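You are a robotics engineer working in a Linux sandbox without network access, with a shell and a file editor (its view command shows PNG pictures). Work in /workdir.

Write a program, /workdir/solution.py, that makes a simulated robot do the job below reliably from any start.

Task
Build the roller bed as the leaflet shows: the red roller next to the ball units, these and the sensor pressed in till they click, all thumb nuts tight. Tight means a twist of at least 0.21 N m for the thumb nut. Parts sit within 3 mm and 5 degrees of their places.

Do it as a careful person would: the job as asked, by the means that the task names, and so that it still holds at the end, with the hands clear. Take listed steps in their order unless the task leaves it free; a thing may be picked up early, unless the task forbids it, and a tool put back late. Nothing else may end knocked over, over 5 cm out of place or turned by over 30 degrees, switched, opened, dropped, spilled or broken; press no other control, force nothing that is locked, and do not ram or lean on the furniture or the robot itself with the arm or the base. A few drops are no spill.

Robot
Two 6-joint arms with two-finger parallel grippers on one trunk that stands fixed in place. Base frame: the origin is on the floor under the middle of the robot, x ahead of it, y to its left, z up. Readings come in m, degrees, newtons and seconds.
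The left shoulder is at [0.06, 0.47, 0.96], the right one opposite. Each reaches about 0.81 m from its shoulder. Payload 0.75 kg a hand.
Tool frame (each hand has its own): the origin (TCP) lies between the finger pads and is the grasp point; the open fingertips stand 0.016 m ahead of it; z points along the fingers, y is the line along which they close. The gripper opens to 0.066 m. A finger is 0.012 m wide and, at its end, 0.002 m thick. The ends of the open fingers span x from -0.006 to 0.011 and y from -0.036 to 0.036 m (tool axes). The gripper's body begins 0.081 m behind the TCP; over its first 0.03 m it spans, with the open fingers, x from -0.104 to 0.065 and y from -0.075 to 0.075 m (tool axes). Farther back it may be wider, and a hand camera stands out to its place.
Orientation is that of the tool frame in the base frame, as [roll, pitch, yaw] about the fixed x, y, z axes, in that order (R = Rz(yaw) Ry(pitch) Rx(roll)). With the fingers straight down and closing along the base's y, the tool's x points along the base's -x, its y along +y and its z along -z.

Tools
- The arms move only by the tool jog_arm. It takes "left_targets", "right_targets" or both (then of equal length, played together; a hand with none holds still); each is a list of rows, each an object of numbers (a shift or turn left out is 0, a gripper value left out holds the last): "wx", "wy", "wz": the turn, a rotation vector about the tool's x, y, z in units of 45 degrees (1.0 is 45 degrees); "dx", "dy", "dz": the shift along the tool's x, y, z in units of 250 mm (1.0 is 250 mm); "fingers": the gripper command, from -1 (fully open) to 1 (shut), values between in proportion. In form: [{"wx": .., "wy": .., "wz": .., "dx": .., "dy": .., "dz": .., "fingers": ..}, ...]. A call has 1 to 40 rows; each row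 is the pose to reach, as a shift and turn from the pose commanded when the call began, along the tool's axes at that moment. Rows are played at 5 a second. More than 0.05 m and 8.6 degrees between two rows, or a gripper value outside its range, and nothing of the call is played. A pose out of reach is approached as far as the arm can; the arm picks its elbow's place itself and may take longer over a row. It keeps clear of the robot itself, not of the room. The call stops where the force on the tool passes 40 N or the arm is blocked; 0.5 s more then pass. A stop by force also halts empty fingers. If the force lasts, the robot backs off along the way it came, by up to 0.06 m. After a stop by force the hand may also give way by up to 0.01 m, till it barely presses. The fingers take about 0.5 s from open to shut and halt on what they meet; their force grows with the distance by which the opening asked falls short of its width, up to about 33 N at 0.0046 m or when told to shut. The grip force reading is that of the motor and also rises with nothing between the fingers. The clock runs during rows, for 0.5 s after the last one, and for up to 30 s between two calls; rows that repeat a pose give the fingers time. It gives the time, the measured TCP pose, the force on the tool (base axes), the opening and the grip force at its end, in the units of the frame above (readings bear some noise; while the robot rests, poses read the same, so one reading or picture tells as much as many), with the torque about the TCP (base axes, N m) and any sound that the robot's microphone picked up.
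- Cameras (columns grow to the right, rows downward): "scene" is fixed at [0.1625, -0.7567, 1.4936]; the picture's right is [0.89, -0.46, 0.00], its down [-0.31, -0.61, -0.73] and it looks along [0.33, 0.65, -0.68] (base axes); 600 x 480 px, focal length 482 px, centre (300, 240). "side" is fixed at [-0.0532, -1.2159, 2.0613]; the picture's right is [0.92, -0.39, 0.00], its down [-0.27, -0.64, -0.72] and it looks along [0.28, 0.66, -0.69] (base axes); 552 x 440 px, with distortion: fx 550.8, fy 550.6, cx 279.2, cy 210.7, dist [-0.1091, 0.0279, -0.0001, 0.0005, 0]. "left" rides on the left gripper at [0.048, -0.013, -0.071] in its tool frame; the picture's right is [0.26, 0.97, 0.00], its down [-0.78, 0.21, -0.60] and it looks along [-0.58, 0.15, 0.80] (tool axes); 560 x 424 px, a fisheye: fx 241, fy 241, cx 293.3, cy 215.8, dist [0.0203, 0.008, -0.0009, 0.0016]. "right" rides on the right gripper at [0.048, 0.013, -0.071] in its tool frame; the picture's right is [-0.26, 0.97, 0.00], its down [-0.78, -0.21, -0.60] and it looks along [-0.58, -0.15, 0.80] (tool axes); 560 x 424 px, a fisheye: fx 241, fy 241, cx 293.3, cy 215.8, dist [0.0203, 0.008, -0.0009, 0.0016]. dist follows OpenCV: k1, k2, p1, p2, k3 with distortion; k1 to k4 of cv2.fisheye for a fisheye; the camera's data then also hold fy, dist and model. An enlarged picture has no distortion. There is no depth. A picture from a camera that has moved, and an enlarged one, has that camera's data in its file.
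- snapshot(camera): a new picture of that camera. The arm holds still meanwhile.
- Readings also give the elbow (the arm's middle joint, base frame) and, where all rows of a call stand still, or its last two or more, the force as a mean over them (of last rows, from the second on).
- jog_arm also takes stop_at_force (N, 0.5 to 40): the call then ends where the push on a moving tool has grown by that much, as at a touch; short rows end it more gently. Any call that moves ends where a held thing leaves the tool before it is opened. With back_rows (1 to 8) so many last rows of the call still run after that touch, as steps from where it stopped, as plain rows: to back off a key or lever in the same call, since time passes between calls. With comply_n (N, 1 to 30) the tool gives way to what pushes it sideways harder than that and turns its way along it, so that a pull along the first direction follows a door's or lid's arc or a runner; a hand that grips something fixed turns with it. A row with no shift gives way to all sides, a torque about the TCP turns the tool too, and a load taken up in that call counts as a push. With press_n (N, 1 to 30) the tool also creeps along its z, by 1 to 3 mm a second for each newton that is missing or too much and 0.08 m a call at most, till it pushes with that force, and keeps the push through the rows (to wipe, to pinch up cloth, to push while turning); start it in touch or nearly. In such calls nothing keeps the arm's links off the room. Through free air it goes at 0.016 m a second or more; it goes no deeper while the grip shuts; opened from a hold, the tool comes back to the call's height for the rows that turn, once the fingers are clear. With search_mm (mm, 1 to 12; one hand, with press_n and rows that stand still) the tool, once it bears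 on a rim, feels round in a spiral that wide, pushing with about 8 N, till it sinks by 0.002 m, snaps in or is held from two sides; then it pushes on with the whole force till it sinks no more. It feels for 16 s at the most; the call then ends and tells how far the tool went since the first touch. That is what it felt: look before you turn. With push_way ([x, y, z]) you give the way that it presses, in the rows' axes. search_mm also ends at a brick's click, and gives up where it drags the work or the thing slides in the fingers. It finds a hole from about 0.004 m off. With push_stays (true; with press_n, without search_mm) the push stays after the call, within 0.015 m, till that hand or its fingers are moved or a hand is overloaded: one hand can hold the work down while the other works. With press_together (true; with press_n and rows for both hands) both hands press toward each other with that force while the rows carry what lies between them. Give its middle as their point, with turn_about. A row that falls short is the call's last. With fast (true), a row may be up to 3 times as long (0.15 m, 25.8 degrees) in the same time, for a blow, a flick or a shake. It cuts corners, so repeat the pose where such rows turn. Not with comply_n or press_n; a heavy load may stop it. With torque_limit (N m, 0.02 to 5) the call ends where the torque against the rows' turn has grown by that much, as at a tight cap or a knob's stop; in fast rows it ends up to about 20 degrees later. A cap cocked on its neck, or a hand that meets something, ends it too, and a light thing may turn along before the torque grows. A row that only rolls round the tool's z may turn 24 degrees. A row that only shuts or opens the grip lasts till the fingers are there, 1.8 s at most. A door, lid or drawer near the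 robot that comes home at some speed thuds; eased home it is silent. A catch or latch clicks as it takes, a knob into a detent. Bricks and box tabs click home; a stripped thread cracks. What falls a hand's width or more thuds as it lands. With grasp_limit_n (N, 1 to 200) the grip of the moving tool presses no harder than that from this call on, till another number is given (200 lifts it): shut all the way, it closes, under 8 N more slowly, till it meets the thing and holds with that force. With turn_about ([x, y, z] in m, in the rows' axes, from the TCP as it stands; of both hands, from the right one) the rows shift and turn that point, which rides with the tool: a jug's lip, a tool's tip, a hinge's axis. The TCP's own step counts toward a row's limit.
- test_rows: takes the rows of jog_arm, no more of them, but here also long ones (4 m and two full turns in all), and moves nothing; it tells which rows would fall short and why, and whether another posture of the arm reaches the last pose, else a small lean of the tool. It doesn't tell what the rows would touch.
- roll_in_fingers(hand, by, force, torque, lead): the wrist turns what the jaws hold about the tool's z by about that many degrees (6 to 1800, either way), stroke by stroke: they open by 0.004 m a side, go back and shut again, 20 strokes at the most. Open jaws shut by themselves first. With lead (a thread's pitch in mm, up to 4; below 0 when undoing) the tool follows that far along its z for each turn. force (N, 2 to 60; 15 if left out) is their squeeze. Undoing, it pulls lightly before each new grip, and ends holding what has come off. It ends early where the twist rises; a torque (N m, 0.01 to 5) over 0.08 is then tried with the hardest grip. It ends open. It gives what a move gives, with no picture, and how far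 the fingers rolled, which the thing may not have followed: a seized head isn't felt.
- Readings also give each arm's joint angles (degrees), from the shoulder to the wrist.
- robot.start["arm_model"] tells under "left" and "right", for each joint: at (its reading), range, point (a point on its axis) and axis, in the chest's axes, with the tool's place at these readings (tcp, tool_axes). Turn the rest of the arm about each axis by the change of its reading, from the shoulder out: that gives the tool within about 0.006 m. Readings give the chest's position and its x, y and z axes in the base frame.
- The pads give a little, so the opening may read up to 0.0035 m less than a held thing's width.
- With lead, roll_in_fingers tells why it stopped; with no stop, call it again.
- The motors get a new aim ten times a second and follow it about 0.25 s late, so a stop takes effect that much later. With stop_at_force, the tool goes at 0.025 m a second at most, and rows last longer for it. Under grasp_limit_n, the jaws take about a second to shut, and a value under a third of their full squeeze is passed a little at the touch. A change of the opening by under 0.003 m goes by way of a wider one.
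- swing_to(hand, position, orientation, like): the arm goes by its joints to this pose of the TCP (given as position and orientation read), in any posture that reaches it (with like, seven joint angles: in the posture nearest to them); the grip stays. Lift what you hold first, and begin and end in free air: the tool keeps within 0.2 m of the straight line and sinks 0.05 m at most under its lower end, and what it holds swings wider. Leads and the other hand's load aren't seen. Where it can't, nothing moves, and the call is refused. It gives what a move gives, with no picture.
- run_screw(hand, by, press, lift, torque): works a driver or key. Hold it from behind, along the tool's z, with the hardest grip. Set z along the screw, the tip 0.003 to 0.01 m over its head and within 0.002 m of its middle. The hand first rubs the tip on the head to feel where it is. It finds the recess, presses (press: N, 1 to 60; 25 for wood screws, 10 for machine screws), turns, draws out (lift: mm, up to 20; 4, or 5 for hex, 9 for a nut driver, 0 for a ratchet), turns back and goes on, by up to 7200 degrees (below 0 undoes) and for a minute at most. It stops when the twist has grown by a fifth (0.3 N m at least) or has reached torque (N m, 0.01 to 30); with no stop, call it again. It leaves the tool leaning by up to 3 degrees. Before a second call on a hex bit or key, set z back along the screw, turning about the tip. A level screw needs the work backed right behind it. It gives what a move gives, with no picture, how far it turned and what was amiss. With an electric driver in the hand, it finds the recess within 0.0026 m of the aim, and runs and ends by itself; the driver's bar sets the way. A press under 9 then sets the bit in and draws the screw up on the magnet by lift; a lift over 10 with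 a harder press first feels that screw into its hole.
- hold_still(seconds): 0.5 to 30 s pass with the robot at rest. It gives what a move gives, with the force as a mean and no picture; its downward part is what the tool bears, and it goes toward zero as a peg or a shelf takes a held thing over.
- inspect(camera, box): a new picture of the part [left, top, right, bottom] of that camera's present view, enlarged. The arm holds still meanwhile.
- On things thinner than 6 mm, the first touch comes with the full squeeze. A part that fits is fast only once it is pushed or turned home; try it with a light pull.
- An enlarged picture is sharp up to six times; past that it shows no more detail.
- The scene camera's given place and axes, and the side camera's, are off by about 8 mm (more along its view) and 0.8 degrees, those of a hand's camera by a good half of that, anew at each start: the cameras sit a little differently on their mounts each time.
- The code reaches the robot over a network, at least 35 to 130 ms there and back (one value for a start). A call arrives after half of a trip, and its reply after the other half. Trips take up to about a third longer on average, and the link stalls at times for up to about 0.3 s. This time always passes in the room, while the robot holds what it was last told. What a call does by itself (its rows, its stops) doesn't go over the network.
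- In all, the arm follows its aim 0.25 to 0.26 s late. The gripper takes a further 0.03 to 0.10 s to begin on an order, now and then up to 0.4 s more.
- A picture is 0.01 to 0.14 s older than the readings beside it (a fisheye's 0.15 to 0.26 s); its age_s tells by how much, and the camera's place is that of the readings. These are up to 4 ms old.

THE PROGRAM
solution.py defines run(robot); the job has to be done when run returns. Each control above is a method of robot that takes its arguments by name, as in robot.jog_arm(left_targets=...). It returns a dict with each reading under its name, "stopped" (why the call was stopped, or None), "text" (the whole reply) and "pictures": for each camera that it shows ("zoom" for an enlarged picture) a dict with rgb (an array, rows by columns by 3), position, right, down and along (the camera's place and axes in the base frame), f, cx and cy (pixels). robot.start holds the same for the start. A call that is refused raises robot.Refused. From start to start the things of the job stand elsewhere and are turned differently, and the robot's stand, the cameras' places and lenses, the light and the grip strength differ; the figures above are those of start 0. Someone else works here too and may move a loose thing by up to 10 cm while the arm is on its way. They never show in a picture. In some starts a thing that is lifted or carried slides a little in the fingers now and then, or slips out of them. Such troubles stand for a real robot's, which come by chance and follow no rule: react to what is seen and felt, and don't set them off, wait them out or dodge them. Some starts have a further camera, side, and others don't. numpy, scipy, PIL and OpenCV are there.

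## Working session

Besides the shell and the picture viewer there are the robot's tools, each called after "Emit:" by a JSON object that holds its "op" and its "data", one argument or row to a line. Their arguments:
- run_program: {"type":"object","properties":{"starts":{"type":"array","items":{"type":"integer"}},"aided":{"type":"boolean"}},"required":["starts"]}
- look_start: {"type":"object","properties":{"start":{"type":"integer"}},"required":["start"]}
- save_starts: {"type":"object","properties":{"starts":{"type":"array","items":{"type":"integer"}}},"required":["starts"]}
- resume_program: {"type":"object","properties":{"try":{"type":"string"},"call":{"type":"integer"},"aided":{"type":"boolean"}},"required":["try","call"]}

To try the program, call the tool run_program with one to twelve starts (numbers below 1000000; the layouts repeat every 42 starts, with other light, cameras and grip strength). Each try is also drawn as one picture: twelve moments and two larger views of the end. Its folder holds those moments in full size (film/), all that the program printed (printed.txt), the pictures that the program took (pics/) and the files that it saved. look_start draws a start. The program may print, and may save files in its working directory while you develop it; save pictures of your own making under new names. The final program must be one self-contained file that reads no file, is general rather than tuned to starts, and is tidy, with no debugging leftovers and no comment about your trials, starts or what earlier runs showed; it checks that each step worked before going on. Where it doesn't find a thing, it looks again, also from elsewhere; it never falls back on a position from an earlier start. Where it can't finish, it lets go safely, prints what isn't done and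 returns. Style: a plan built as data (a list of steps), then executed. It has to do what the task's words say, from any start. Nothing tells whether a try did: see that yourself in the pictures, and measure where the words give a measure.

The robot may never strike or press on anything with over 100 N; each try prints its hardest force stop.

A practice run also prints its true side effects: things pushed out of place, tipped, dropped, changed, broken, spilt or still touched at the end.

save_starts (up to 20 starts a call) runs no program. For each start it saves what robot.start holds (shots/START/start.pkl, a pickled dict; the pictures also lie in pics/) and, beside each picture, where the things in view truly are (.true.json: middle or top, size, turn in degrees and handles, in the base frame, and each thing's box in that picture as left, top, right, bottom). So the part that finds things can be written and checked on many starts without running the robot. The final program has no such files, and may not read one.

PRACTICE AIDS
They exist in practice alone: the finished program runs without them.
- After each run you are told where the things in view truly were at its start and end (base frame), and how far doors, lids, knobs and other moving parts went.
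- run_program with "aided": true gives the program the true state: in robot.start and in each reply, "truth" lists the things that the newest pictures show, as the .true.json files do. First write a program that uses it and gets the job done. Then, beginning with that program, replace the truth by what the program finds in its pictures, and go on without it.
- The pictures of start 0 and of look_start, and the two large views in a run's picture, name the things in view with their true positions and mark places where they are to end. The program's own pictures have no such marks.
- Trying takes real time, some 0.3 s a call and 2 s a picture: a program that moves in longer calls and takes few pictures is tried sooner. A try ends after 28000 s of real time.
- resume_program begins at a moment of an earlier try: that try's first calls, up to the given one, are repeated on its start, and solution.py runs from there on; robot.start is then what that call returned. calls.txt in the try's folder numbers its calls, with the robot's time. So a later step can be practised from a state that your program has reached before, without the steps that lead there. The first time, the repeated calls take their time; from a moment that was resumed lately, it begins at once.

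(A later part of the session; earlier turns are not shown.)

```bash
cd /workdir && cat src/g_sight.py
```

```text
# ---------------------------------------------------------------- finding things

# What lies about, in the order in which it is sought, with its length, width and surround on the chart (mm).
STOCK = {RAIL: (330, 20, 8), RED_ROLLER: (118, 30, 10), STEEL_ROLLER: (116, 20, 12), BOARD: (210, 140, 14),
         REST: (245, 130, 14), NUT: (20, 20, 10), SENSOR: (20, 20, 10), BALL_UNIT: (20, 20, 10)}


def speckle(patch):
    """How much a patch of colours changes in all directions at once, as where round steel mirrors the room."""
    down, right = np.gradient(patch, axis=(0, 1))
    a, b, c = (cv2.blur(product.sum(2), (3, 3)) for product in (down * down, down * right, right * right))
    return np.sqrt(np.maximum((a + c) / 2 - np.hypot((a - c) / 2, b), 0))


class Chart:
    """The bench from above, pieced together from views, without what the leaflet hides."""

    PIXEL = 2 * MM

    def __init__(self, views, frame, leaflet):
        x, y = np.meshgrid(np.arange(-0.246, 0.32, self.PIXEL), np.arange(-0.634, 0.635, self.PIXEL))
        self.points = frame[:3, 3] + np.stack([x, y, 0 * x + 0.016], -1)
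        self.tints, self.light = np.full(x.shape, GREEN), np.ones(x.shape, np.float32)
        self.sights, self.speckle, best = 0 * self.points + UP, np.zeros(x.shape), np.zeros(x.shape)
        wedge = [(x, y, z) for x, z in ((-0.008, 0), (0.115, 0.28), (0.21, 0.28), (0.21, 0)) for y in (-0.222, 0.222)]
        for view in views:
            view.blank(apply(leaflet.pose, wedge))
            pixels, sights = view.project(self.points), unit(view.position - self.points)
            steep = view.shows(pixels) * sights[..., 2]
            better, best = steep > np.maximum(best, 0.55), np.maximum(best, steep)
            self.sights[better] = sights[better]
            light = cv2.GaussianBlur(view.rgb[..., 1], (0, 0), 1)
            bench = light[view.tints == GREEN]
            self.tints[better] = sample(view.tints, pixels, cv2.INTER_NEAREST)[better]
            self.light[better] = sample(light, pixels)[better] / (np.median(bench) if len(bench) > 5000 else 130)
            self.speckle[better] = speckle(sample(view.smooth(1.2), pixels))[better]
        self.seen = best > 0.55

    def evidence(self, kind):
        """How much each pixel looks like that kind of thing."""
        plain = (self.tints == kind.colour).astype(np.float32)
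        if kind in (BOARD, REST):
            return (plain * (self.light < 0.7) + (self.tints != GREEN)) / 2
        if kind is RAIL:
            return plain * (self.light > 0.85)
        if kind.colour != GREY:
            return cv2.morphologyEx(plain, cv2.MORPH_CLOSE, np.ones((7, 7)))
        return cv2.morphologyEx(plain, cv2.MORPH_OPEN, np.ones((2, 2))) * (0.3 + np.clip(self.light - 0.5, 0, 1))

    def marks(self, kind, yaws):
        """For each heading, how much each pixel looks like the middle of such a thing."""
        length, width, rim = np.array(STOCK[kind]) * MM / self.PIXEL
        u, v = np.meshgrid(*[np.arange(-int(kind.radius / self.PIXEL) - 12, int(kind.radius / self.PIXEL) + 13)] * 2)
        if kind is BALL_UNIT:
            disc, glints = np.hypot(u, v) < 0.56 * width, self.speckle * np.isin(self.tints, (GREY, GREEN))
            return [1 / cv2.filter2D(15 / (glints + 1), -1, disc / disc.sum())]
        evidence, marks = self.evidence(kind).astype(np.float32), []
        for yaw in yaws:
            c, s = np.cos(yaw), np.sin(yaw)
            beyond = np.maximum(np.abs(u * c + v * s) - length / 2, np.abs(v * c - u * s) - width / 2)
            inside, around = beyond <= 0, (beyond > 1) & (beyond <= 1 + rim)
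            marks.append(cv2.filter2D(evidence, -1, inside / inside.sum() - around / around.sum()))
        return marks

    def guesses(self, kind):
        """Place, line of sight, heading and mark of each spot where such a thing may lie, the likeliest first."""
        yaws = np.arange(0, 180, 180 if kind in SMALL else 2 if kind is RAIL else 5) * DEG
        marks = self.marks(kind, yaws)
        best, turn = np.max(marks, 0), np.argmax(marks, 0)
        peaks = np.argwhere((best > 0.12) & self.seen & (best >= cv2.dilate(best, np.ones((11, 11)))))
        peaks = sorted(map(tuple, peaks), key=lambda at: -best[at])
        return [(self.points[at], self.sights[at], yaws[turn[at]], best[at]) for at in peaks]


def laid(kind, turn, place):
    """The pose of a thing that is turned so and rests on that place."""
    middle = turn @ kind.middle
    return pose(place - (middle[0], middle[1], (kind.skin @ turn[2]).min()), turn)


def ways_to_lie(kind, yaw, propped):
    if kind in SMALL:
        return [rot_z(azimuth) @ rot_y(tilt) @ rot_z(phase * DEG) for tilt in np.arange(0, 181, 22.5) * DEG
                for azimuth in np.linspace(0, 2 * np.pi, max(1, round(16 * np.sin(tilt))), endpoint=False)
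                for phase in ((0, 22.5) if kind is NUT else (0,))]
    slopes = np.arange(-3, 4) * 0.01 / kind.radius if propped else [0]
    return [rot_z(yaw + (more + half) * DEG) @ rot_y(np.pi / 2 * (kind in ROLLERS) + slope) for slope in slopes
            for more in (-3, -1.5, 0, 1.5, 3) for half in ((0, 180) if kind is BOARD else (0,))]


def on_ray(point, sight, height):
    return point + sight * (height - point[2]) / sight[2]


def likeness(view, kind, T):
    """How well the colours in the picture suit such a thing in that pose (0 to 1)."""
    painted, eye = np.zeros_like(view.usable), apply(inv(T), view.position)[2]
    depths = [abs(eye - np.clip(eye, solid[:, 2].min(), solid[:, 2].max())) for solid in kind.solids]
    for k in np.argsort(np.negative(depths), kind="stable"):
        view.paint(painted, apply(T, kind.solids[k]), 1 if k else 2)
    rim = 1 + 2 * int(0.1 * np.sqrt(np.count_nonzero(painted))) * (kind.colour != GREY)
    rows, columns = np.nonzero(cv2.dilate(painted, np.ones((rim, rim))) * view.usable)
    if len(rows) < 30:
        return 0.0
    has, should = view.tints[rows, columns] == kind.colour, painted[rows, columns] == 2
    if kind.colour == GREY:
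        return min(1.0, has.mean() / 0.4)
    return (has & should).sum() / max((has | should).sum(), 1)


def hallmark(view, kind, T):
    """How well the picture shows a rail's ends, a steel roller's streaks or a ball unit's glints there (0 to 1)."""
    middle = apply(T, kind.middle)
    if kind is RAIL:
        score, count = edge_score([view], RAIL_ENDS, T)
        return min(1.0, score / 0.8) if count > 12 else 1.0
    if kind is STEEL_ROLLER:
        view, facing = view.at_scale(middle, 3.5), heading(apply(inv(T), view.position))
        z, a = np.meshgrid(np.linspace(-55, 55, 56), facing + np.linspace(-65, 65, 11) * DEG)
        pixels = view.project(apply(T, np.stack([16 * np.cos(a), 16 * np.sin(a), z], -1) * MM))
        patch = sample(view.smooth(0.8), pixels)[:, view.shows(pixels).all(0), 0]
        if patch.shape[1] < 15:
            return 0.0
        across, along = np.median(np.abs(np.diff(patch, axis=0))), np.abs(np.diff(patch, 2, axis=1)).mean()
        return float(np.interp(across / (along + 1e-3), (1.8, 3.5), (0, 1)))
    if kind is BALL_UNIT:
        view = view.at_scale(middle, 1.5)
        square = middle + grid(0.012, 0.012, 0.0015) @ rot_between(UP, unit(view.position - middle)).T
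        glints = speckle(sample(view.smooth(0.8), view.project(square).reshape(17, 17, 2))).ravel()
        return min(1.0, np.percentile(glints[np.linalg.norm(square - middle, axis=1) < 0.011], 30) / 6)
    return 1.0


def match(view, kind, poses, reach, spread, others=(), tries=3, credit=lambda fit: 1.0):
    """The best fit of a thing in a view, from poses that may be so far off."""
    middle = apply(poses[0], kind.middle)
    coarse, fine = view.at_scale(middle, 2.0 if kind in SMALL else 1.0), view.at_scale(middle, 3.5)
    fits = []
    for T in [*search_edges(coarse, kind.shape, poses, grid(reach, reach, 1.5 * MM), 2)[:tries], poses[0]]:
        fit = fit_edges([coarse], kind.shape, T, spread, (4, 3, 2, 2), others)
        if fine is not coarse:
            fit = fit_edges([fine], kind.shape, T, spread, (4, 3, 2), others, fit.pose)
        fit.edges, fit.colours, fit.credit = fit.score, likeness(fine, kind, fit.pose), credit(fit)  # dev
        fit.score *= likeness(fine, kind, fit.pose) * min(1.0, fit.count / 40) * credit(fit)
        fits.append(fit)
    return max(fits, key=lambda fit: fit.score)


def without_edges_of(others, view, point):
    """A copy of a view in which the edges of known things near a point do not count."""
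    rest, scale = copy.copy(view), view.focal[0] / ((point - view.position) @ view.pose[:3, 2])
    rest.usable, rest._reduced = view.usable.copy(), {}
    for shape, T in others:
        _, pixels, normals = visible_edges(view, shape, T)
        along = normals[:, ::-1] * [1, -1] * shape.spacing * scale / 2
        cv2.polylines(rest.usable, np.int32(np.stack([pixels - along, pixels + along], 1) + 0.5), False, 0,
                      round(3 * MM * scale))
    return rest


def spread_of(shift, height, tilt, yaw=None):
    return np.r_[shift * MM, shift * MM, height * MM, np.array([tilt, tilt, yaw or tilt]) * DEG]


def loose_spread(kind):
    return spread_of(4, 3, 12) if kind in SMALL else spread_of(6, 3, 4 if kind in ROLLERS else 0.7, 3)


def squared(kind, T):
    """The pose, set quite upright, upside down or on its side where it nearly is."""
    axis = T[:3, 2]
    if abs(axis[2]) > np.cos((11 if kind in SMALL else 2.5) * DEG):
        axis = UP * np.sign(axis[2])
    elif kind in SMALL and abs(axis[2]) < np.sin(7 * DEG):
        axis = level(axis)
    return turned_about(T, apply(T, kind.middle), rot_between(T[:3, 2], axis))


def shown(view, thing):
    """The share of a thing that lies within a picture."""
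    return view.shows(view.project(apply(thing.pose, thing.kind.skin))).mean()


def best_views(views, thing):
    views = [view for view in views if shown(view, thing) > 0.4]
    return sorted(views, key=lambda view: -shown(view, thing) - unit(view.position - thing.middle)[2])[:2]


class Lookout(Cell):
    """Keeps track of where the loose things are."""

    def __init__(self, robot):
        super().__init__(robot)
        self.leaflet = self.astray = None
        self.sought_in_vain, self.surveys = [], 0

    def loose(self, kind=None):
        return [t for t in self.standing() if t.kind in STOCK and kind in (None, t.kind) and not t.built_in]

    def lacking(self, kind):
        return kind.count - sum(thing.kind is kind for thing in self.things)

    def misses_at(self, kind, point):
        return sum(k is kind and norm((p - point)[:2]) < 0.025 for k, p in self.sought_in_vain)

    def may_hide_a_part(self, point):
        """Whether a part that is still missing was last known to be near a point."""
        return any(self.lacking(kind) and norm(place - point) < 2 * kind.radius for kind, place in self.sought_in_vain)

    def missed(self, thing, complaint):
        """Notes that a thing was not where it was sought, and gives the trouble to be raised."""
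        self.astray = thing
        self.sought_in_vain.append((thing.kind, thing.middle))
        return Trouble(f"the {thing.kind.name} {complaint}")

    def find_leaflet(self):
        guess = self.frame[:3, 3] + (0.17, 0, 0)
        poses = [pose(guess, rot_z(a * DEG)) for a in range(-28, 29, 4)]
        for arm, aside, least in ((self.left, 20, 0.75), (self.right, -20, 0.7),
                                  (self.right, 0, 0.6), (self.left, 0, 0.55)):
            self.face(arm, guess + (0.03, arm.side * 0.05, 0.08), 0.45, aside, 55, 0, 25)
            view = self.sight_frame(arm)
            fit = max((fit_edges([view], LEAFLET.shape, T, spread_of(20, 1, 0.2, 6), (8, 6, 4, 3, 2))
                       for T in search_edges(view, LEAFLET.shape, poses, grid(0.12, 0.24, 0.008))[:4]),
                      key=lambda fit: fit.score)
            dbg("leaflet", fit.score, fit.count, fit.pose[:3, 3])
            if fit.score > least and fit.count > 70:
                self.leaflet = Thing(LEAFLET, fit.pose)
                self.things = [t for t in self.things if t.kind is not LEAFLET] + [self.leaflet]
                return
        raise Trouble("the leaflet is not to be seen")

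    def ground(self, point):
        """The height at which something would come to lie there."""
        column = np.array([(point[0], point[1], BENCH + z * MM) for z in range(62)])
        filled = np.arange(62) == 0
        for thing in self.standing():
            if not thing.kind.width:
                filled |= thing.distance(column, MM) < 0.6 * MM
        return column[filled, 2].max()

    def levels(self, kind, point):
        """The levels that such a thing may rest on near a point."""
        heights = [self.ground(point + step) for step in grid(0.012, 0.012, 0.012)] if kind.width else [BENCH]
        on_rails = {BENCH + RAIL_HEIGHT * MM for rail in self.loose(RAIL) if kind in SMALL + ROLLERS
                    and rail.distance([np.r_[point[:2], BENCH]], 0.1)[0] < 0.4 * kind.radius}
        return sorted({min(heights), max(heights)} | on_rails)

    def may_be_propped(self, kind, point):
        """Whether a part near that point may have fallen onto the frame."""
        beyond = np.abs(apply(inv(self.frame), point)[:2]) - FRAME.high[:2]
        return self.surveys > 1 and kind.width > 0 and beyond.max() < 0.01 + kind.radius / 2

    def ways_at(self, kind, point, sight, yaw, propped):
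        """The poses that a thing may have whose middle is near a line of sight."""
        heights = self.levels(kind, point)
        poses = [laid(kind, turn, np.r_[point[:2], z]) for turn in ways_to_lie(kind, yaw, propped)
                 for z in heights + [BENCH + z * MM for z in (22, 38, 54) if propped]]
        if kind in PEGS and heights[-1] > BENCH:
            poses.append(pose(np.r_[point[:2], heights[-1] - STEM * MM]))
        middles = [apply(T, kind.middle) for T in poses]
        return [shifted(T, on_ray(point, sight, middle[2]) - middle + along * T[:3, 2])
                for T, middle in zip(poses, middles) for along in ((0, -0.014, 0.014) if kind in ROLLERS else (0,))]

    def rested(self, kind, T, view):
        """A pose seen in a view, slid along the line of sight onto the level that it is near."""
        T = squared(kind, T)
        middle, foot = apply(T, kind.middle), apply(T, kind.skin)[:, 2].min()
        heights = self.levels(kind, middle)
        if kind in PEGS and heights[-1] > BENCH + STEM * MM and T[2, 2] > 0.99:
            heights.append(heights[-1] - STEM * MM)
        rise, sight = min((z - foot for z in heights), key=abs), view.position - middle
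        return shifted(T, sight * rise / sight[2]) if abs(rise) < 9 * MM else T

    def find_parts(self):
        while self.surveys < 3 and any(self.lacking(kind) for kind in STOCK):
            self.survey()

    def survey(self, near=None):
        """Looks the bench over, from a given place outward, till no part is missing; each time from other sides."""
        places = [self.frame[:3, 3] + (x, y, 0.01) for k, y in enumerate((0.55, 0.33, 0.11, -0.11, -0.33, -0.55))
                  for x in (-0.17, 0.02, 0.2)[::(-1) ** k]]
        batches, views = [places], []
        if near is not None:
            order = sorted(range(len(places)), key=lambda k: norm(places[k] - near))
            batches = [[near]] + [[places[k] for k in sorted(part)] for part in (order[:4], order[4:])]
        aside, slant = ((0, 8), (40, 16), (-40, 16))[self.surveys % 3]
        self.surveys += 1
        for batch, least in zip(batches, (0.5, 0.45, 0.34)[-len(batches):]):
            for place in batch:
                arm = self.nearer_arm(place)
                with contextlib.suppress(Trouble):
                    self.face(arm, place, 0.41, aside, slant, 0, 27)
                    views.append(arm.look(place, 0.175))
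                    keep(views[-1], "tile", frame=self.frame, leaflet=self.leaflet.pose)
            if near is None:
                self.refine_leaflet(views)
            self.take_stock(views, least)
            if not any(self.lacking(kind) for kind in STOCK):
                break

    def refine_leaflet(self, views):
        coarse = [view.at_scale(view.on_plane(view.centre, BENCH), 0.6) for view in views]
        fit = fit_edges(coarse, LEAFLET.shape, self.leaflet.pose, spread_of(10, 0.5, 0.1, 3), (8, 6, 4, 3, 2))
        dbg("leaflet refined", fit.score, fit.count, tw(self.leaflet.pose, fit.pose))
        if fit.score > 0.5:
            self.leaflet.pose = fit.pose

    def take_stock(self, views, least):
        """Brings the list of things up to date as far as these views reach."""
        chart = Chart(views, self.frame, self.leaflet)
        for thing in self.loose():
            showing = [view for view in best_views(views, thing) if shown(view, thing) > 0.9]
            if showing and all(self.refit(thing, view).score < 0.4 for view in showing):
                dbg("stock drops", thing.kind.name, thing.middle)
                self.things.remove(thing)
        for kind in filter(self.lacking, STOCK):
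            found, tried = [], collections.Counter()
            for point, sight, yaw, mark in chart.guesses(kind):
                turn = rot_z(yaw) @ rot_y(np.pi / 2 * (kind in ROLLERS))
                rough = Thing(kind, pose(point - turn @ kind.middle, turn))
                doubt = self.doubt(rough, sight)
                tried[doubt] += 1
                if doubt == np.inf or tried[doubt] > self.lacking(kind) + 6 \
                        or sum(score > 0.6 for _, score, _, _ in found) >= self.lacking(kind) + 1:
                    continue
                fits = [(self.recognise(rough, sight, view, 0.009), view) for view in best_views(views, rough)]
                for fit, view in sorted(fits, key=lambda item: item[0].score)[-1:]:
                    thing = Thing(kind, self.rested(kind, fit.pose, view))
                    misses = self.misses_at(kind, thing.middle)
                    score = fit.score - 0.25 * (kind not in SMALL + ROLLERS) - doubt - 0.1 * misses * (least > 0.4)
                    found.append((score + 0.4 * min(mark, 1) - 0.15 * misses, score, thing, view))
            for _, score, thing, view in sorted(found, key=lambda item: -item[0]):
                sight = unit(view.position - thing.middle)
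                if self.lacking(kind) and score > least and self.doubt(thing, sight) < np.inf:
                    self.things.append(thing)
                    dbg("stock", kind.name, "%.2f" % score, thing.middle * 1000, thing.pose[2, 2].round(2))

    def doubt(self, thing, sight):
        """How much the known things speak against a thing being what is seen along that line."""
        kind, point = thing.kind, thing.middle
        ray = on_ray(point, sight, BENCH + np.arange(15, 76, 6)[:, None] * MM)
        if any(t.kind is kind and t.distance(ray).min() < 2 * MM for t in self.standing()):
            return np.inf
        rivals = [t for t in self.standing() if t.kind in (FRAME, LEAFLET) or bool(t.kind.width) == bool(kind.width)]
        rivals = [t for t in rivals if t.distance(ray[:5]).min() < (8 if kind.colour == GREY else 2) * MM
                  and (t.kind is not RAIL or kind not in SMALL and abs(t.axis @ thing.axis) > 0.97)]
        if self.may_be_propped(kind, point) and all(t.kind is FRAME or t.built_in for t in rivals):
            return 0.08 * bool(rivals and kind.colour == GREY)
        return np.inf if rivals else 0.0

    def recognise(self, thing, sight, view, reach):
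        """Fits a loose thing that lies somehow near a line of sight through its supposed middle."""
        def credit(fit):
            """A thing near the frame has to be in plain view and to rest on something, not in it."""
            if not propped:
                return hallmark(view, kind, fit.pose)
            skin, slide = apply(fit.pose, kind.skin), unit(view.position - thing.middle)
            gap = min(abs(self.gaps(skin + slide * s * MM, [thing]).min()) for s in range(-9, 13, 3))
            share = fit.count / len(kind.shape.points) / (0.4 if kind in SMALL else 0.65)
            return hallmark(view, kind, fit.pose) * np.exp(-(gap / (6 * MM)) ** 2) * min(1.0, share)

        kind, others, propped = thing.kind, self.screens(thing), self.may_be_propped(thing.kind, thing.middle)
        yaw, rest = heading(thing.axis), without_edges_of(others, view, thing.middle)
        poses = self.ways_at(kind, thing.middle, sight, yaw, False) + [thing.pose] * (thing in self.things)
        fit = match(rest if kind is BALL_UNIT else view, kind, poses, reach, loose_spread(kind), others, 8, credit)
        if propped and fit.score < 0.85:
            poses = self.ways_at(kind, thing.middle, sight, yaw, True)
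            rival = match(rest, kind, poses, reach, loose_spread(kind), others, 12, credit)
            return rival if rival.score > fit.score + 0.05 else fit
        return fit

    def refit(self, thing, view, reach=0.012, spread=None):
        """Fits a thing near where it is believed to be."""
        if spread is None:
            spread = spread_of(4, 2, 3) if thing.kind in SMALL else spread_of(4, 2, 1, 2)
        phases = (0, 15, 30) if thing.kind is NUT else (0,)
        poses = [thing.pose @ pose(turn=rot_z(phase * DEG)) for phase in phases]
        return match(view, thing.kind, poses, reach, spread, self.screens(thing), 2)

    def glance(self, arm, at, but=None):
        """Checks that the things round a place have not been moved."""
        view = self.sight_frame(arm) if Thing(FRAME, self.frame).distance([at], 0.1)[0] < 0.1 else arm.look()
        for thing in self.loose():
            kind = thing.kind
            if thing is not but and norm(thing.middle - view.position) < 0.3 + kind.radius / 2 \
                    and shown(view, thing) > 0.9 - 2 * kind.radius:
                fit, near = self.refit(thing, view), thing.distance([at], 0.1)[0] < 0.1
                if fit.score < 0.4 or near and norm((fit.pose - thing.pose)[:2, 3]) > 8 * MM:
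                    fit = self.refit(thing, arm.look(thing.middle, kind.radius + 0.03), 0.015, loose_spread(kind))
                if fit.score < 0.3 and self.misses_at(kind, thing.middle) < 2:
                    keep(view, "glance", items=[(NAMES[id(kind)], thing.pose)])
                    raise self.missed(thing, "has been moved")
                if fit.score > 0.5 and near:
                    thing.pose = self.rested(kind, fit.pose, view)

    def study(self, thing):
        """Looks closely at a loose thing, from more sides if need be, to tell just how it lies."""
        kind, arm, misses = thing.kind, self.nearer_arm(thing.middle), self.misses_at(thing.kind, thing.middle)
        views, likely, score = [], [], 0
        sides = [(40, 32), (-45, 32), (0, 15)] if kind in SMALL else [(10, 15), (50, 32), (-45, 32)]
        for aside, slant in np.roll(sides, misses, axis=0):
            self.face(arm, thing.middle, 0.17 + 1.2 * kind.radius, arm.side * aside, slant, 0, 20)
            views.append(arm.look(thing.middle, kind.radius + 0.025))
            fit = self.recognise(thing, UP, views[-1], 0.015)
            dbg("study", kind.name, "%.2f %.2f %.2f" % (fit.edges, fit.colours, fit.credit), tw(thing.pose, fit.pose)[:3], fit.pose[:3, 2])
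            keep(views[-1], "study", items=[(NAMES[id(kind)], fit.pose)])
            likely.append(fit.pose)
            T, score = fit.pose, fit.score
            if len(views) > 1:
                score, T = max((self.judge(thing, rival, views) for rival in likely), key=lambda item: item[0])
            if score < 0.15 or score > 0.6 and (kind not in SMALL or abs(T[2, 2]) > 0.99 or len(views) > 1):
                break
        if score < 0.45 - 0.04 * min(misses, 3):
            raise self.missed(thing, "is not where it was")
        thing.pose = self.rested(kind, T, views[-1])
        self.glance(arm, thing.middle, thing)

    def judge(self, thing, T, views):
        """How well a pose of a thing suits the better two views, and the pose with their mean turn."""
        fits = [match(view, thing.kind, [T], 0.009, spread_of(4, 2, 5, 12), self.screens(thing)) for view in views]
        second, first = sorted(fits, key=lambda fit: fit.score)[-2:]
        turn = rot_between(first.pose[:3, 2], unit(first.pose[:3, 2] + second.pose[:3, 2]))
        return (first.score + second.score) / 2, turned_about(first.pose, apply(first.pose, thing.kind.middle), turn)

    def seek(self, thing):
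        """Finds a thing anew that is no longer known to be where it was. A rail is first sought where it was left."""
        if thing.kind is RAIL and not self.misses_at(RAIL, thing.middle):
            with contextlib.suppress(Trouble):
                return self.study(thing)
        self.things.remove(thing)
        self.survey(np.r_[thing.middle[:2], BENCH + 0.01])
        for found in self.loose(thing.kind):
            if norm(found.middle - thing.middle) < 0.02:
                found.tries = thing.tries
```

```bash
cd /workdir && sed -n 1,330p src/i_skills.py
```

```text
# ---------------------------------------------------------------- handling

RING = [(0, 0)] + [(r * np.cos(a), r * np.sin(a)) for r in (1.0, 2.0) for a in np.arange(7) * 2.69 + r]


def pushing(newtons):
    return np.array([0, 0, -newtons, 0, 0, 0.0])


def working_point(arm, thing):
    """The point of a thing, in its own axes, that this arm has to bring to its place."""
    return np.array([-arm.side * STUD_X * MM * (thing.kind is RAIL), 0, 0])


def jaws_level(in_hand):
    """The tool's pose in the axes of a round thing, spun so that the jaws close along the thing's y."""
    grip = inv(in_hand)
    return pose(turn=rot_z(np.pi / 2 - heading(grip[:, 1]))) @ grip


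class Handler(Planner):
    """Picks things up, carries them, threads them in and lets them go."""

    def holds(self, arm):
        kind = self.held[arm][0].kind
        return -4.5 * MM < arm.opening - kind.width < (6.5 if kind is RAIL else 2.5) * MM

    def hold(self, arm, thing, T):
        thing.pose, self.held[arm] = T, (thing, inv(arm.tool) @ T)
        arm.tip, arm.load = apply(self.held[arm][1], working_point(arm, thing)), thing.kind.weight

    def unhand(self, arm):
        if arm in self.held:
            thing, in_hand = self.held.pop(arm)
            thing.pose = arm.tool @ in_hand
        arm.tip, arm.load = PAD, 0.0

    def close_view(self, arm, thing, reach):
        at = apply(thing.pose, 0.9 * working_point(arm, thing) + thing.kind.middle)
        return arm.look(at, reach + (0.04 if thing.kind is RAIL else thing.kind.radius + 0.006))

    def close_look(self, arm, thing, reach, spread=None):
        """Fits a thing in an enlarged picture of what is near the hand."""
        view = self.close_view(arm, thing, reach)
        fit = self.refit(thing, view, reach, spread)
        dbg("close", arm.hand, thing.kind.name, "%.2f n %d" % (fit.score, fit.count), tw(thing.pose, fit.pose))
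        keep(view, "close", items=[(NAMES[id(thing.kind)], fit.pose), ("FRAME", self.frame)])
        return fit

    def look_in_hand(self, arm, proof=0.12):
        """Notes how the thing now sits in the fingers. It is taken to have slid if that fits better by proof."""
        thing, in_hand = self.held[arm]
        kind, pads, jaws = thing.kind, apply(arm.tool, PAD), arm.tool[:3, 1]
        if not self.holds(arm):
            raise Trouble(f"the {kind.name} has left the fingers")
        believed = thing.pose = arm.tool @ in_hand
        spread = firm = spread_of(2, 2, 5, 12) * ((1, 1, 1, 0.6, 0.1, 0.25) if kind is RAIL else 1)
        if kind in SMALL:
            firm = spread_of(2, 2, 1, 12 if kind is NUT and abs(believed[2, 2]) > 0.9 else 1)
        view = self.close_view(arm, thing, 0.008)
        fit = self.refit(thing, view, 3 * MM, firm)
        dbg("in hand", arm.hand, kind.name, "%.2f n %d" % (fit.score, fit.count), tw(believed, fit.pose))
        if fit.score < 0.85 - proof:
            turns = range(-60, 61, 10) if kind in SMALL else range(-15, 16, 5)
            poses = [shifted(turned_about(believed, pads, rot(jaws * a * DEG)), z * MM * UP)
                     for a in turns for z in (-10, -5, 0, 5)]
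            slid = match(view, kind, poses, 0.012, spread, (), 6,
                         lambda fit: float(Thing(kind, fit.pose).distance([pads])[0] < 4 * MM))
            dbg("wider", "%.2f" % slid.score, tw(believed, slid.pose), "TAKEN" * bool(slid.score > fit.score + proof))
            if slid.score > fit.score + proof:
                fit = slid
        keep(view, "hand", items=[(NAMES[id(kind)], fit.pose), ("FRAME", self.frame)])
        if fit.score < 0.3:
            raise Trouble(f"the {kind.name} is not to be made out in the fingers")
        self.hold(arm, thing, fit.pose)

    def grasp(self, thing, grips):
        """Shuts the fingers on a thing. grips: for each arm, the tool's pose and the opening."""
        kind, goals, seen = thing.kind, {}, {}
        for arm, (T, opening) in grips.items():
            self.travel(arm, backed(T, 0.035), opening, alone=len(grips) == 1)
        self.astray = thing
        for arm, (T, _) in grips.items():
            fit = self.close_look(arm, thing, 0.012)
            seen[arm] = squared(kind, fit.pose)
            core = apply(inv(thing.pose) @ T, PAD) * (1 if kind is RAIL else UP)
            shift = apply(seen[arm], core) - apply(thing.pose, core)
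            if fit.score < (0.22 if kind is STEEL_ROLLER else 0.35) or norm(shift) > 0.012:
                raise self.missed(thing, "is not under the hand")
            turn = rot_between(thing.axis, Thing(kind, seen[arm]).axis)
            goals[arm] = shifted(turned_about(T, apply(T, PAD), turn), shift)
        for height, across, upward in ((0.018, 1.2 * MM, 4 * MM), (0, 0.9 * MM, 1.0 * MM)):
            stage = {arm: backed(T, height) for arm, T in goals.items()}
            glide(stage, 0.03)
            settle(stage, across, upward, 4)
        dbg("at grip", *[arm.miss(T) / MM for arm, T in goals.items()])
        if any(norm(arm.miss(T)) > 5 * MM for arm, T in goals.items()):
            raise Trouble(f"the fingers do not get round the {kind.name}")
        set_fingers(grips, 0.0, 4)
        for arm, T in seen.items():
            jaws = arm.tool[:3, 1]
            self.hold(arm, thing, T if kind is RAIL else shifted(T, jaws * (jaws @ (arm.tool - T)[:3, 3])))
        dbg("shut", [arm.opening / MM for arm in grips])
        if not all(self.holds(arm) for arm in grips):
            raise self.missed(thing, "is not between the fingers")

    def pick(self, thing, grips):
        self.grasp(thing, grips)
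        self.lift(grips, 0.012, 0.02)
        self.lift(grips, 0.028)
        for arm in grips:
            self.look_in_hand(arm)

    def lift(self, arms, height, speed=0.06):
        glide({arm: within_reach(arm, shifted(arm.tool, height * UP)) for arm in arms}, speed, rest=1)

    def let_go(self, openings):
        for arm in openings:
            self.unhand(arm)
        move({arm: [(arm.aim(arm.q), None)] + [(arm.aim(arm.q), opening)] * 4 for arm, opening in openings.items()})
        glide({arm: within_reach(arm, backed(arm.tool, 0.035)) for arm in openings}, 0.03, rest=1)

    def aimed(self, arm, T, goal):
        """The tool pose near T that gives the held thing the goal's place and axis."""
        thing, in_hand = self.held[arm]
        axis = (T @ in_hand)[:3, 2]
        turn = rotvec(rot_between(axis, goal[:3, 2] * np.sign(axis @ goal[:3, 2])))
        T = nudged(T, np.r_[0, 0, 0, goal[:3, 0] * (turn @ goal[:3, 0]) if thing.kind is RAIL else turn])
        return shifted(T, apply(goal, working_point(arm, thing)) - apply(T, arm.tip))

    def thread_in(self, thing, tools, seat):
        """Lowers a held thing onto its seat. Where it catches, it is lifted, seen anew and tried a little aside."""
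        def above(height, aside=0, arms=tools):
            return {arm: shifted(self.aimed(arm, tools[arm], self.frame @ seat.pose), height * UP + aside)
                    for arm in arms}

        def caught(height):
            return [arm for arm, T in above(height).items() if arm.miss(T)[2] < 0]

        for ledge in seat.ledges:
            passed = 5.5 * MM if thing.kind in ROLLERS else ledge - 3.2 * MM
            for k, (x, y) in enumerate(RING[:8] if thing.kind in PEGS else RING):
                stuck = caught(passed)
                if not stuck:
                    break
                aside = self.frame[:3, :3] @ (x, y, 0) * MM * (1 if ledge == seat.ledges[0] else 0.6)
                if ledge == seat.ledges[0]:
                    glide(above(ledge + 4 * MM, 0, stuck), 0.04)
                    for arm in stuck:
                        self.sight_frame(arm)
                        self.look_in_hand(arm, 0.12 if k < 2 else 0.05)
                hover = above(ledge + 2.5 * MM, aside, stuck)
                glide(hover, 0.02)
                settle(hover, 0.45 * MM, 1.5 * MM, 13 if ledge == seat.ledges[0] else 2)
                dbg("hover", *[arm.miss(T) / MM for arm, T in hover.items()], true_of(self, thing))
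                if any(norm(arm.miss(T)[:2]) > 5 * MM for arm, T in hover.items()):
                    raise Trouble(f"the {thing.kind.name} is held up")
                if k and thing.kind not in ROLLERS:
                    rub(above(ledge - 1.5 * MM, aside, stuck), pushing(3), k)
                    dbg("rubbed", *[arm.miss(T) / MM for arm, T in above(0).items()], *[arm.force for arm in tools])
                for push in (0, 3):
                    glide(above(max(passed - 5 * MM, 0), aside), 0.012, push=pushing(push))
                    dbg("lowered" if not push else "pushed", *[arm.miss(T) / MM for arm, T in above(0).items()], *[arm.force for arm in tools])
                    if not caught(passed) or thing.kind in ROLLERS and caught(0.011):
                        break
            if caught(passed):
                raise Trouble(f"the {thing.kind.name} does not go in")
        glide(above(-0.5 * MM), 0.025, push=pushing(1))
        dbg("down", *[arm.miss(T) / MM for arm, T in above(0).items()], *[arm.force for arm in tools])

    def press(self, arm, T, forces):
        """Pushes harder and harder toward a pose till a click is heard."""
        for force in forces:
            if not arm.heard_click:
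                play({arm: arm.along([arm.joints_for(T)], push=pushing(force), rest=3)[:-1]})
                dbg("press", force, arm.miss(T) / MM, arm.force)

    def place(self, arm, seat):
        """Takes the held round thing to a seat and leaves it there."""
        thing, in_hand = self.held[arm]
        goal = self.frame @ seat.pose
        nearly = shifted(goal, (3.5 if seat.ledges and thing.kind in ROLLERS else 1.5) * MM * UP)
        cost, T, opening = self.best_of(arm, spun(thing.kind, nearly, jaws_level(in_hand), True), thing)
        if cost == np.inf:
            raise Trouble(f"the {thing.kind.name} sits badly in the fingers")
        self.travel(arm, within_reach(arm, shifted(T, (max(seat.ledges, default=0) + 0.02) * UP)))
        arm.heard_click = False
        if seat.ledges:
            self.thread_in(thing, {arm: T}, seat)
        else:
            self.look_in_hand(arm)
            glide({arm: self.aimed(arm, T, shifted(goal, -3 * MM * UP))}, 0.02)
            dbg("set down", arm.miss(self.aimed(arm, T, self.frame @ seat.pose)) / MM, arm.force)
        if seat.ledges and thing.kind in PEGS:
            self.press(arm, self.aimed(arm, T, self.frame @ seat.pose), (6, 11, 16, 21))
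            if arm.heard_click:
                self.build_in(thing, seat)
            else:
                self.look_in_hand(arm, 0.05)
                if thing.pose[2, 2] < np.cos(8 * DEG) or norm((thing.pose - nearly)[:3, 3]) > 6 * MM:
                    raise Trouble(f"the {thing.kind.name} has missed its hole")
        self.let_go({arm: opening})

    def build_in(self, thing, seat):
        thing.pose, thing.built_in, seat.holder, self.astray = self.frame @ seat.pose, True, thing, None

    def bring(self, thing, goals):
        """Takes a round thing to one of these seats, setting it down and gripping it anew where it has to."""
        for legs in range(6):
            arm, T, opening, seat = self.next_leg(thing, goals, legs)
            self.pick(thing, {arm: (T, opening)})
            self.place(arm, seat)
            if seat in goals:
                return
            self.study(thing)
        raise Trouble(f"the {thing.kind.name} cannot be turned the right way")

    def put_down(self):
        """Lays down what is held, just as it is held: on a free part of the bench, a rail just beside the wall."""
        arms = list(self.held)
        arm, thing = arms[0], self.held[arms[0]][0]
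        _, y, z = apply(inv(self.frame) @ arm.tool, arm.tip) / MM
        with contextlib.suppress(Trouble):
            if thing.kind is not RAIL:
                self.lift(arms, 0.02)
                self.travel(arm, self.over_free_spot(arm))
            elif z > STUD_TOP and 50 < abs(y) < 110:
                aside = self.frame[:3, 1] * (np.sign(y) * (35 if abs(y) < 85 else 120) - y) * MM
                glide({arm: within_reach(arm, shifted(arm.tool, aside)) for arm in arms}, 0.03)
        goals = {}
        for arm in arms:
            skin = apply(arm.tool @ self.held[arm][1], thing.kind.skin)
            near = skin[np.linalg.norm(skin - arm.tool[:3, 3], axis=1) < 0.09]
            points = np.vstack([near, apply(arm.tool, hand_points(round(arm.opening / MM))[0])])
            drop = next(d for d in np.arange(0, 1, MM) if self.gaps(points - d * UP).min() < MM)
            goals[arm] = within_reach(arm, shifted(arm.tool, -drop * UP))
        glide(goals, 0.03)

    def free_hands(self):
        """After a mishap: lays down what is still held, opens the fingers and draws the hands up."""
        for arm in list(self.held):
            if not self.holds(arm):
                self.unhand(arm)
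        if self.held:
            with contextlib.suppress(Trouble):
                self.put_down()
        low = [arm for arm in self.arms if arm in self.held or arm.tool[2, 3] < BENCH + 0.12]
        if low:
            self.let_go({arm: min(arm.opening + 0.009, FULL_OPENING) for arm in low})


# ---------------------------------------------------------------- building

AWKWARD_RAIL = 14                                             # from this cost on, an easier way is sought
THREAD_PITCH = 1.0 * MM
SNUG_TORQUE, UTMOST_TORQUE = 0.15, 0.5                        # N m
PROOF_TORQUES = 0.33, 0.25, 0.22                              # the lesser ones serve where the grip slips sooner
SLOW_STROKE = 67.5                                            # degrees; the jaws pass a flat between two lobes


class Fitter(Handler):
    """The skills that the leaflet's steps call for."""

    def sits(self, thing, seat, slack=3 * MM):
        """Looks, from more sides if need be, whether a thing is on its seat."""
        kind = thing.kind
        for aside in (0, 45, -45):
            middle = apply(self.frame @ seat.pose, kind.middle)
            arm = self.arm_at_hand(middle)
            self.face(arm, middle, 0.17 + 1.1 * kind.radius, aside, 35, 0, 20)
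            self.sight_frame(arm)
            view, goal = arm.look(middle, kind.radius + 0.02), self.frame @ seat.pose
            spread = spread_of(2, 2, 2, 20 if kind is NUT else 2)
            fit = match(view, kind, [goal, thing.pose], 1.5 * MM, spread, self.screens(thing))
            askew = np.arccos(min(1, abs(Thing(kind, fit.pose).axis @ Thing(kind, goal).axis)))
            dbg("seated?", kind.name, "%.2f" % fit.score, (inv(self.frame) @ fit.pose - seat.pose)[:3, 3] / MM, "%.1f" % (askew / DEG))
            keep(view, "seated", items=[(NAMES[id(kind)], fit.pose)])
            in_place = norm((fit.pose - goal)[:3, 3]) < slack and askew < min(5 * DEG, 4 * MM / kind.radius)
            if in_place and fit.score > (0.7 if kind is RAIL else 0.4):
                return True
        return False

    def confirm(self, thing, seat):
        if not self.sits(thing, seat):
            raise Trouble(f"the {thing.kind.name} does not sit right")
        self.build_in(thing, seat)

    def begun(self, kind, seat):
        """The small part that stands on a seat without being fast yet, if there is one."""
        goal = self.frame @ seat.pose
        upright = [thing for thing in self.loose(kind) if thing.pose[2, 2] > 0.97]
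        return next((thing for thing in upright if norm((thing.pose - goal)[:2, 3]) < 6 * MM), None)

    def on_bed(self, thing):
        own = apply(inv(self.frame) @ thing.pose, thing.kind.skin) / MM
        return bool(thing.kind.width) and np.any((np.abs(own[:, 0]) < 160) & (np.abs(own[:, 1]) < 78))

    def choose(self, kind, seat):
        """Picks the part for a seat, takes whatever else lies loose on the frame off it, and studies the part."""
        if not self.loose(kind):
            self.survey(self.frame[:3, 3])
        if not self.loose(kind):
            raise Trouble(f"no {kind.name} is to be found")
        goal = (self.frame @ seat.pose)[:3, 3]
        thing = min(self.loose(kind), key=lambda t: t.tries - (99 if kind is RAIL else 3) * self.on_bed(t)
                    + (t.middle[0] if kind is RAIL else norm(t.middle - goal)))
        thing.tries += 1
        for other in self.loose():
            if other is not thing and other.kind is not RAIL and self.on_bed(other):
                self.study(other)
                if self.on_bed(other):
                    self.bring(other, self.stations(other))
        self.study(thing)
        return thing

    def fit_peg(self, kind, seat):
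        peg = self.begun(kind, seat)
        if peg is None or peg.tries % 3 == 2 or not self.sits(peg, seat, 6 * MM):
            peg = self.choose(kind, seat)
            self.bring(peg, [seat])
            if not peg.built_in and not self.sits(peg, seat, 6 * MM):
                raise Trouble(f"the {kind.name} is not in its hole")
        if not peg.built_in:
            peg.tries += 1
            self.press_from_above(peg, seat)

    def press_from_above(self, peg, seat):
        """Presses a peg home with the fingertips on its top."""
```

```bash
cd /workdir && sed -n 330,521p src/i_skills.py; cat src/j_main.py; tail -30 runs/032_start35/calls.txt | cut -c1-260; ls runs/032_start35 runs/032_start35/pics | tail -20
```

```text
        """Presses a peg home with the fingertips on its top."""
        self.astray, opening = peg, 6 * MM
        top, arm = apply(self.frame @ seat.pose, peg.kind.high * UP), self.right
        turns = [leaning(azimuth * DEG, lean * DEG) for azimuth in range(0, 360, 10) for lean in range(0, 31, 5)]
        poses = np.array([pinch(top - turn[:, 2] * 2.5 * MM, turn) for turn in turns])
        T = poses[np.argmin(self.effort(arm, poses) + [9 * (self.hand_room(P, opening) < -3 * MM) for P in poses])]
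        self.travel(arm, shifted(T, 0.04 * UP), opening)
        glide({arm: shifted(T, 8 * MM * UP)}, 0.03)
        settle({arm: shifted(T, 8 * MM * UP)})
        arm.heard_click = False
        glide({arm: T}, 0.012)
        self.press(arm, T, (6, 12, 18, 24))
        if arm.heard_click:
            self.build_in(peg, seat)
        self.let_go({arm: opening})
        if not peg.built_in:
            raise Trouble(f"the {peg.kind.name} does not click")

    def fit_roller(self, kind, seat):
        roller = self.choose(kind, seat)
        self.bring(roller, [seat])
        self.confirm(roller, seat)

    def fit_rail(self, kind, seat):
        rail = self.choose(kind, seat)
        for _ in range(4):
            cost, stop = self.next_stop(rail, seat)
            if cost < AWKWARD_RAIL and stop is seat:
                break
            if self.on_bed(rail) or not self.slide_clear(rail, self.frame @ stop.pose, cost):
                if stop is seat:
                    break
                self.carry_rail(rail, stop)
            self.study(rail)
        self.carry_rail(rail, seat)
        self.confirm(rail, seat)

    def next_stop(self, rail, seat):
        """The cost of a rail's next leg and where it ends: on the seat, or across the rollers for a new grip."""
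        def leg(start, stop):
            return self.rail_grips(rail, [start, self.frame @ stop.pose])[0]

        start = self.lengthwise(rail)
        first, to_go = {seat: leg(start, seat)}, {seat: 0.0}
        if first[seat] >= AWKWARD_RAIL:
            for stop in (Seat((0, y, AXLE_HEIGHT + 16)) for y in (48, 20, -10, -40)):
                to_go[stop] = 4 + min(leg(self.frame @ stop.pose, then) + to_go[then] for then in to_go)
                first[stop] = leg(start, stop)
        stop = min(first, key=lambda stop: first[stop] + to_go[stop])
        dbg("stopovers", np.array(list(first.values())), np.array(list(to_go.values())), stop.pose[1, 3])
        return first[stop], stop

    def lengthwise(self, rail):
        """The rail's pose, told so that its x runs along the frame's."""
        if rail.axis @ self.frame[:3, 0] < 0:
            rail.pose = rail.pose @ pose(turn=rot_z(np.pi))
        return rail.pose

    def carry_rail(self, rail, seat):
        """Takes a rail to a seat with both hands. One that is on its studs already is not lifted off them."""
        def tools(T):
            return {arm: T @ grip for arm, (grip, _) in grips.items()}

        start, goal = self.lengthwise(rail), self.frame @ seat.pose
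        cost, grips = self.rail_grips(rail, [start, goal])
        if cost == np.inf:
            raise Trouble("there is no room to grip the rail")
        holes = [working_point(arm, rail) for arm in self.arms]
        hands = {arm: (start @ grip, opening) for arm, (grip, opening) in grips.items()}
        if np.abs(apply(start, holes) - apply(goal, holes))[:, :2].max() < 4 * MM:
            self.grasp(rail, hands)
        else:
            self.pick(rail, hands)
            height = max(self.on_frame(0, 0, STUD_TOP + 14)[2], rail.pose[2, 3])
            for T in (start, goal):
                glide(tools(pose(np.r_[T[:2, 3], height], rot_z(heading(T[:, 0])))), 0.07)
        if seat.ledges:
            self.thread_in(rail, tools(goal), seat)
        else:
            glide({arm: shifted(self.aimed(arm, T, goal), -2 * MM * UP) for arm, T in tools(goal).items()}, 0.02)
        self.let_go({arm: opening + (4 + 15 * abs(grip[2, 1])) * MM for arm, (grip, opening) in grips.items()})

    def slide_clear(self, rail, seated, cost_now):
        """Slides a rail with one hand to where two can grip it better. Tells whether there was such a place."""
        along, across = (inv(self.frame) @ rail.pose)[:2, 3]
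        places = []
        for y, x in itertools.product((0.135, 0.15, 0.18, 0.21), (0, along, -0.05, 0.05)):
            goal = self.frame @ pose((x, np.sign(across) * y, 0))
            way = twist_between(rail.pose, goal)
            swept = np.vstack([apply(nudged(rail.pose, way * k), RAIL.skin) for k in (0.4, 0.7, 1)])
            if self.gaps(swept + 5 * MM * UP, [rail]).min() > 2 * MM:
                poses = [goal @ pose((0, off * MM, 0)) for off in (-5, 5)] + [seated]
                cost = self.rail_grips(rail, poses)[0] * 2 / 3 + 8 * norm(way[:3])
                places += [(cost, goal)] * bool(cost < cost_now - 4)
        for _, goal in sorted(places, key=lambda place: place[0])[:4]:
            grips = {arm: self.rail_grip(arm, rail, [rail.pose, goal], sliding=True) for arm in self.arms}
            arm, (cost, grip, opening) = min(grips.items(), key=lambda item: item[1][0])
            if cost < np.inf:
                dbg("slide", (inv(self.frame) @ rail.pose)[:2, 3] / MM, (inv(self.frame) @ goal)[:2, 3] / MM)
                self.grasp(rail, {arm: (rail.pose @ grip, opening)})
                glide({arm: goal @ grip}, 0.03)
                self.let_go({arm: opening})
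                return True
        return False

    def fit_nut(self, kind, seat):
        nut = self.begun(kind, seat)
        if nut is None:
            nut = self.choose(kind, seat)
            self.bring(nut, [Seat(seat.pose[:3, 3] / MM + THREAD * UP, None, [STUD_TOP - NUT_SEAT - THREAD])])
        self.tighten(nut, seat)
        self.confirm(nut, seat)

    def tighten(self, nut, seat):
        """Runs a nut down its stud in long strokes, then in slow ones till the torque is there, and two more."""
        def tool(spin, sunk=0.0):
            return pose(nut.pose[:3, 3] - sunk * UP, rot_z(spin * DEG)) @ grip

        def spin_now():
            middle = (first + last) / 2
            return middle + wrap(heading((arm.tool @ inv(grip))[:, 0]) / DEG - middle, 360)

        def arc(end, pace, pitch=0.0):
            spins = np.linspace(spin_now(), end, 2 + int(abs(end - spin_now()) / pace))
            return [arm.joints_for(tool(spin, (spins[0] - spin) / 360 * pitch)) for spin in spins[1:]]

        def look():
            fit = self.close_look(arm, nut, 3 * MM, spread_of(2, 3, 2, 20))
            if fit.score < 0.4 or norm((fit.pose - self.frame @ seat.pose)[:2, 3]) > 5 * MM:
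                self.astray = nut
                raise Trouble("the nut is not on its stud")
            nut.pose = pose(fit.pose[:3, 3], rot_z(heading(fit.pose[:, 0])))

        def stroke(slow, limit):
            """Grips, turns and opens. Gives the turn, and whether the torque was reached and the fingers slipped."""
            start, before = min(last + SLOW_STROKE, first) if slow else first, heading(nut.pose[:, 0])
            move({arm: arm.along(arc(start, 15), opening, rest=2)}, fast=True)
            settle({arm: tool(start)}, 1.0 * MM, 1.5 * MM, 4 if slow else 2)
            set_fingers([arm], 0.0)
            high = (nut.pose - self.frame @ seat.pose)[2, 3] > 4.5 * MM
            path = arm.along(arc(last, 2.5 if slow else 8, THREAD_PITCH), 0.0, pushing(3 * high), rest=2)
            reason = play({arm: path[:-1]}, torque_limit=limit) or ""
            turn, reached = start - spin_now(), "torque" in reason or "twist" in reason
            dbg("stroke %.0f of %.0f" % (turn, start - last), limit, reached, arm.miss(tool(spin_now())) / MM, arm.force, arm.torque, "%.1f" % (arm.opening / MM), arm.reply[arm.hand + "_grasp_force"])
            set_fingers([arm], opening)
            arm.anchor()
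            look()
            lag = wrap((before - heading(nut.pose[:, 0])) / DEG - turn, 360 / LOBES)
            dbg("nut", "%.1f" % lag, (inv(self.frame) @ nut.pose - seat.pose)[:3, 3] / MM, true_of(self, nut))
            return turn, reached, bool(abs(lag) > 10)

        self.astray, opening = None, NUT.width + 12 * MM
        arm, grip, last, first = self.strokes(nut, self.frame @ seat.pose)
        nut.pose = pose(np.r_[(self.frame @ seat.pose)[:2, 3], nut.pose[2, 3]])
        self.travel(arm, backed(tool(last), 0.03), opening)
        look()
        glide({arm: tool(last)}, 0.03)
        look()
        turned, slow, stops, slips = 0.0, 0, 0, 0
        for _ in range(200):
            turn, reached, slipped = stroke(slow, PROOF_TORQUES[(slips > 2) + (slips > 10)] if slow else SNUG_TORQUE)
            stops = stops + 1 if slow and reached else stops * slipped
            slips += bool(slow and slipped and not reached)
            slow, turned = 4 if reached or slipped else max(slow - 1, 0), turned + turn * (not slipped)
            if stops == 2 or turned > 360 * (THREAD + 5) or slips > 25:
                break
        if stops < 2:
            raise Trouble("the nut does not come tight")
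        for _ in range(2):
            stroke(True, UTMOST_TORQUE)
        self.let_go({arm: opening})

    def recover(self, places):
        """After a mishap: frees the hands, seeks what went astray and makes sure of the rollers and rails."""
        self.free_hands()
        thing = self.astray
        if thing in self.loose():
            self.seek(thing)
        self.astray, covered = None, any(t.kind is RAIL and t.built_in for t in self.things)
        if thing and thing.kind not in SMALL:
            for kind, seat in places:
                if kind in ROLLERS and not covered or kind is RAIL and not seat.holder:
                    self.check_seat(kind, seat)

    def check_seat(self, kind, seat):
        """Notes whether a part has been knocked off its seat, or has fallen onto it."""
        if seat.holder and not self.sits(seat.holder, seat):
            seat.holder.built_in, seat.holder = False, None
        elif not seat.holder:
            for thing in self.loose(kind):
                if norm((thing.pose - self.frame @ seat.pose)[:3, 3]) < 0.012 and self.sits(thing, seat):
                    self.build_in(thing, seat)


# ---------------------------------------------------------------- the plan

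ATTEMPTS = 10


class Step:
    """What is to be done, by which skill, with which kind of part, and where."""

    def __init__(self, name, skill, kind=None, seat=None):
        self.name, self.skill, self.kind, self.seat = name, skill, kind, seat
        self.attempts, self.ran = 0, False

    @property
    def done(self):
        return self.seat.holder is not None if self.seat else self.ran

    def carry_out(self, fitter):
        self.attempts += 1
        self.skill(fitter, *((self.kind, self.seat) if self.seat else ()))
        self.ran = True


def make_plan():
    sides, ends = (("far", 1), ("near", -1)), (("left", -1), ("right", 1))
    return [
        Step("find the frame", Fitter.calibrate),
        Step("find the leaflet", Fitter.find_leaflet),
        Step("find the parts", Fitter.find_parts),
        Step("press in the sensor", Fitter.fit_peg, SENSOR, hole(0)),
        *(Step(f"press in the {name} ball unit", Fitter.fit_peg, BALL_UNIT, hole(side * HOLE_Y))
          for name, side in sides),
        Step("lay in the red roller", Fitter.fit_roller, RED_ROLLER, slot(SLOTS[0])),
        *(Step(f"lay in steel roller {k}", Fitter.fit_roller, STEEL_ROLLER, slot(x))
          for k, x in enumerate(SLOTS[1:], 1)),
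        *(Step(f"put on the {name} guide rail", Fitter.fit_rail, RAIL,
               Seat((0, side * STUD_Y, WALL_TOP), None, [STUD_TOP - WALL_TOP, RAIL_HEIGHT])) for name, side in sides),
        *(Step(f"tighten the {name} {which} thumb nut", Fitter.fit_nut, NUT,
               Seat((end * STUD_X, side * STUD_Y, NUT_SEAT))) for name, side in sides for which, end in ends),
    ]


def run(robot):
    robot = Spy(robot)
    fitter, plan = Fitter(robot), make_plan()
    mishaps = (Trouble, robot.Refused, ArithmeticError, LookupError, ValueError, cv2.error)
    while step := next((step for step in plan if not step.done), None):
        if step.attempts == ATTEMPTS:
            break
        try:
            dbg("STEP", step.name)
            robot.fitter = fitter
            step.carry_out(fitter)
        except mishaps as mishap:
            print(f"{step.name}: {mishap}")
            dbg("TROUBLE", mishap, *([__import__("traceback").format_exc()] * (not isinstance(mishap, Trouble))))
            with contextlib.suppress(*mishaps):
                fitter.recover([(step.kind, step.seat) for step in plan if step.seat])
    for withdraw in (fitter.free_hands, lambda: fitter.park(fitter.left), lambda: fitter.park(fitter.right)):
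        with contextlib.suppress(*mishaps):
            withdraw()
    undone = [step.name for step in plan if not step.done]
    print("Not done: " + "; ".join(undone) if undone else "The roller bed is built.")
375 819.3 s jog_arm
376 820.8 s jog_arm
377 820.9 s inspect
378 822.5 s jog_arm
379 824.5 s jog_arm
380 826.6 s jog_arm
381 828.3 s jog_arm
382 830.5 s jog_arm
383 833.9 s jog_arm
384 834.0 s inspect
385 839.8 s jog_arm
386 839.9 s inspect
387 840.5 s snapshot
388 854.3 s jog_arm
389 854.4 s inspect
390 856.5 s jog_arm
391 858.3 s jog_arm
392 859.7 s jog_arm
393 861.0 s jog_arm
394 862.9 s jog_arm
395 864.5 s jog_arm
396 864.5 s inspect
397 866.2 s jog_arm
398 868.3 s jog_arm
399 870.3 s jog_arm
400 872.0 s jog_arm
401 874.2 s jog_arm
402 878.6 s jog_arm
403 878.6 s inspect
404 884.0 s jog_arm
407_zoom.json
407_zoom.png
408_left.json
408_left.png
411_zoom.json
411_zoom.png
421_zoom.json
421_zoom.png
428_zoom.json
428_zoom.png
430_zoom.json
430_zoom.png
431_left.json
431_left.png
434_zoom.json
434_zoom.png
441_zoom.json
441_zoom.png
448_zoom.json
448_zoom.png
```

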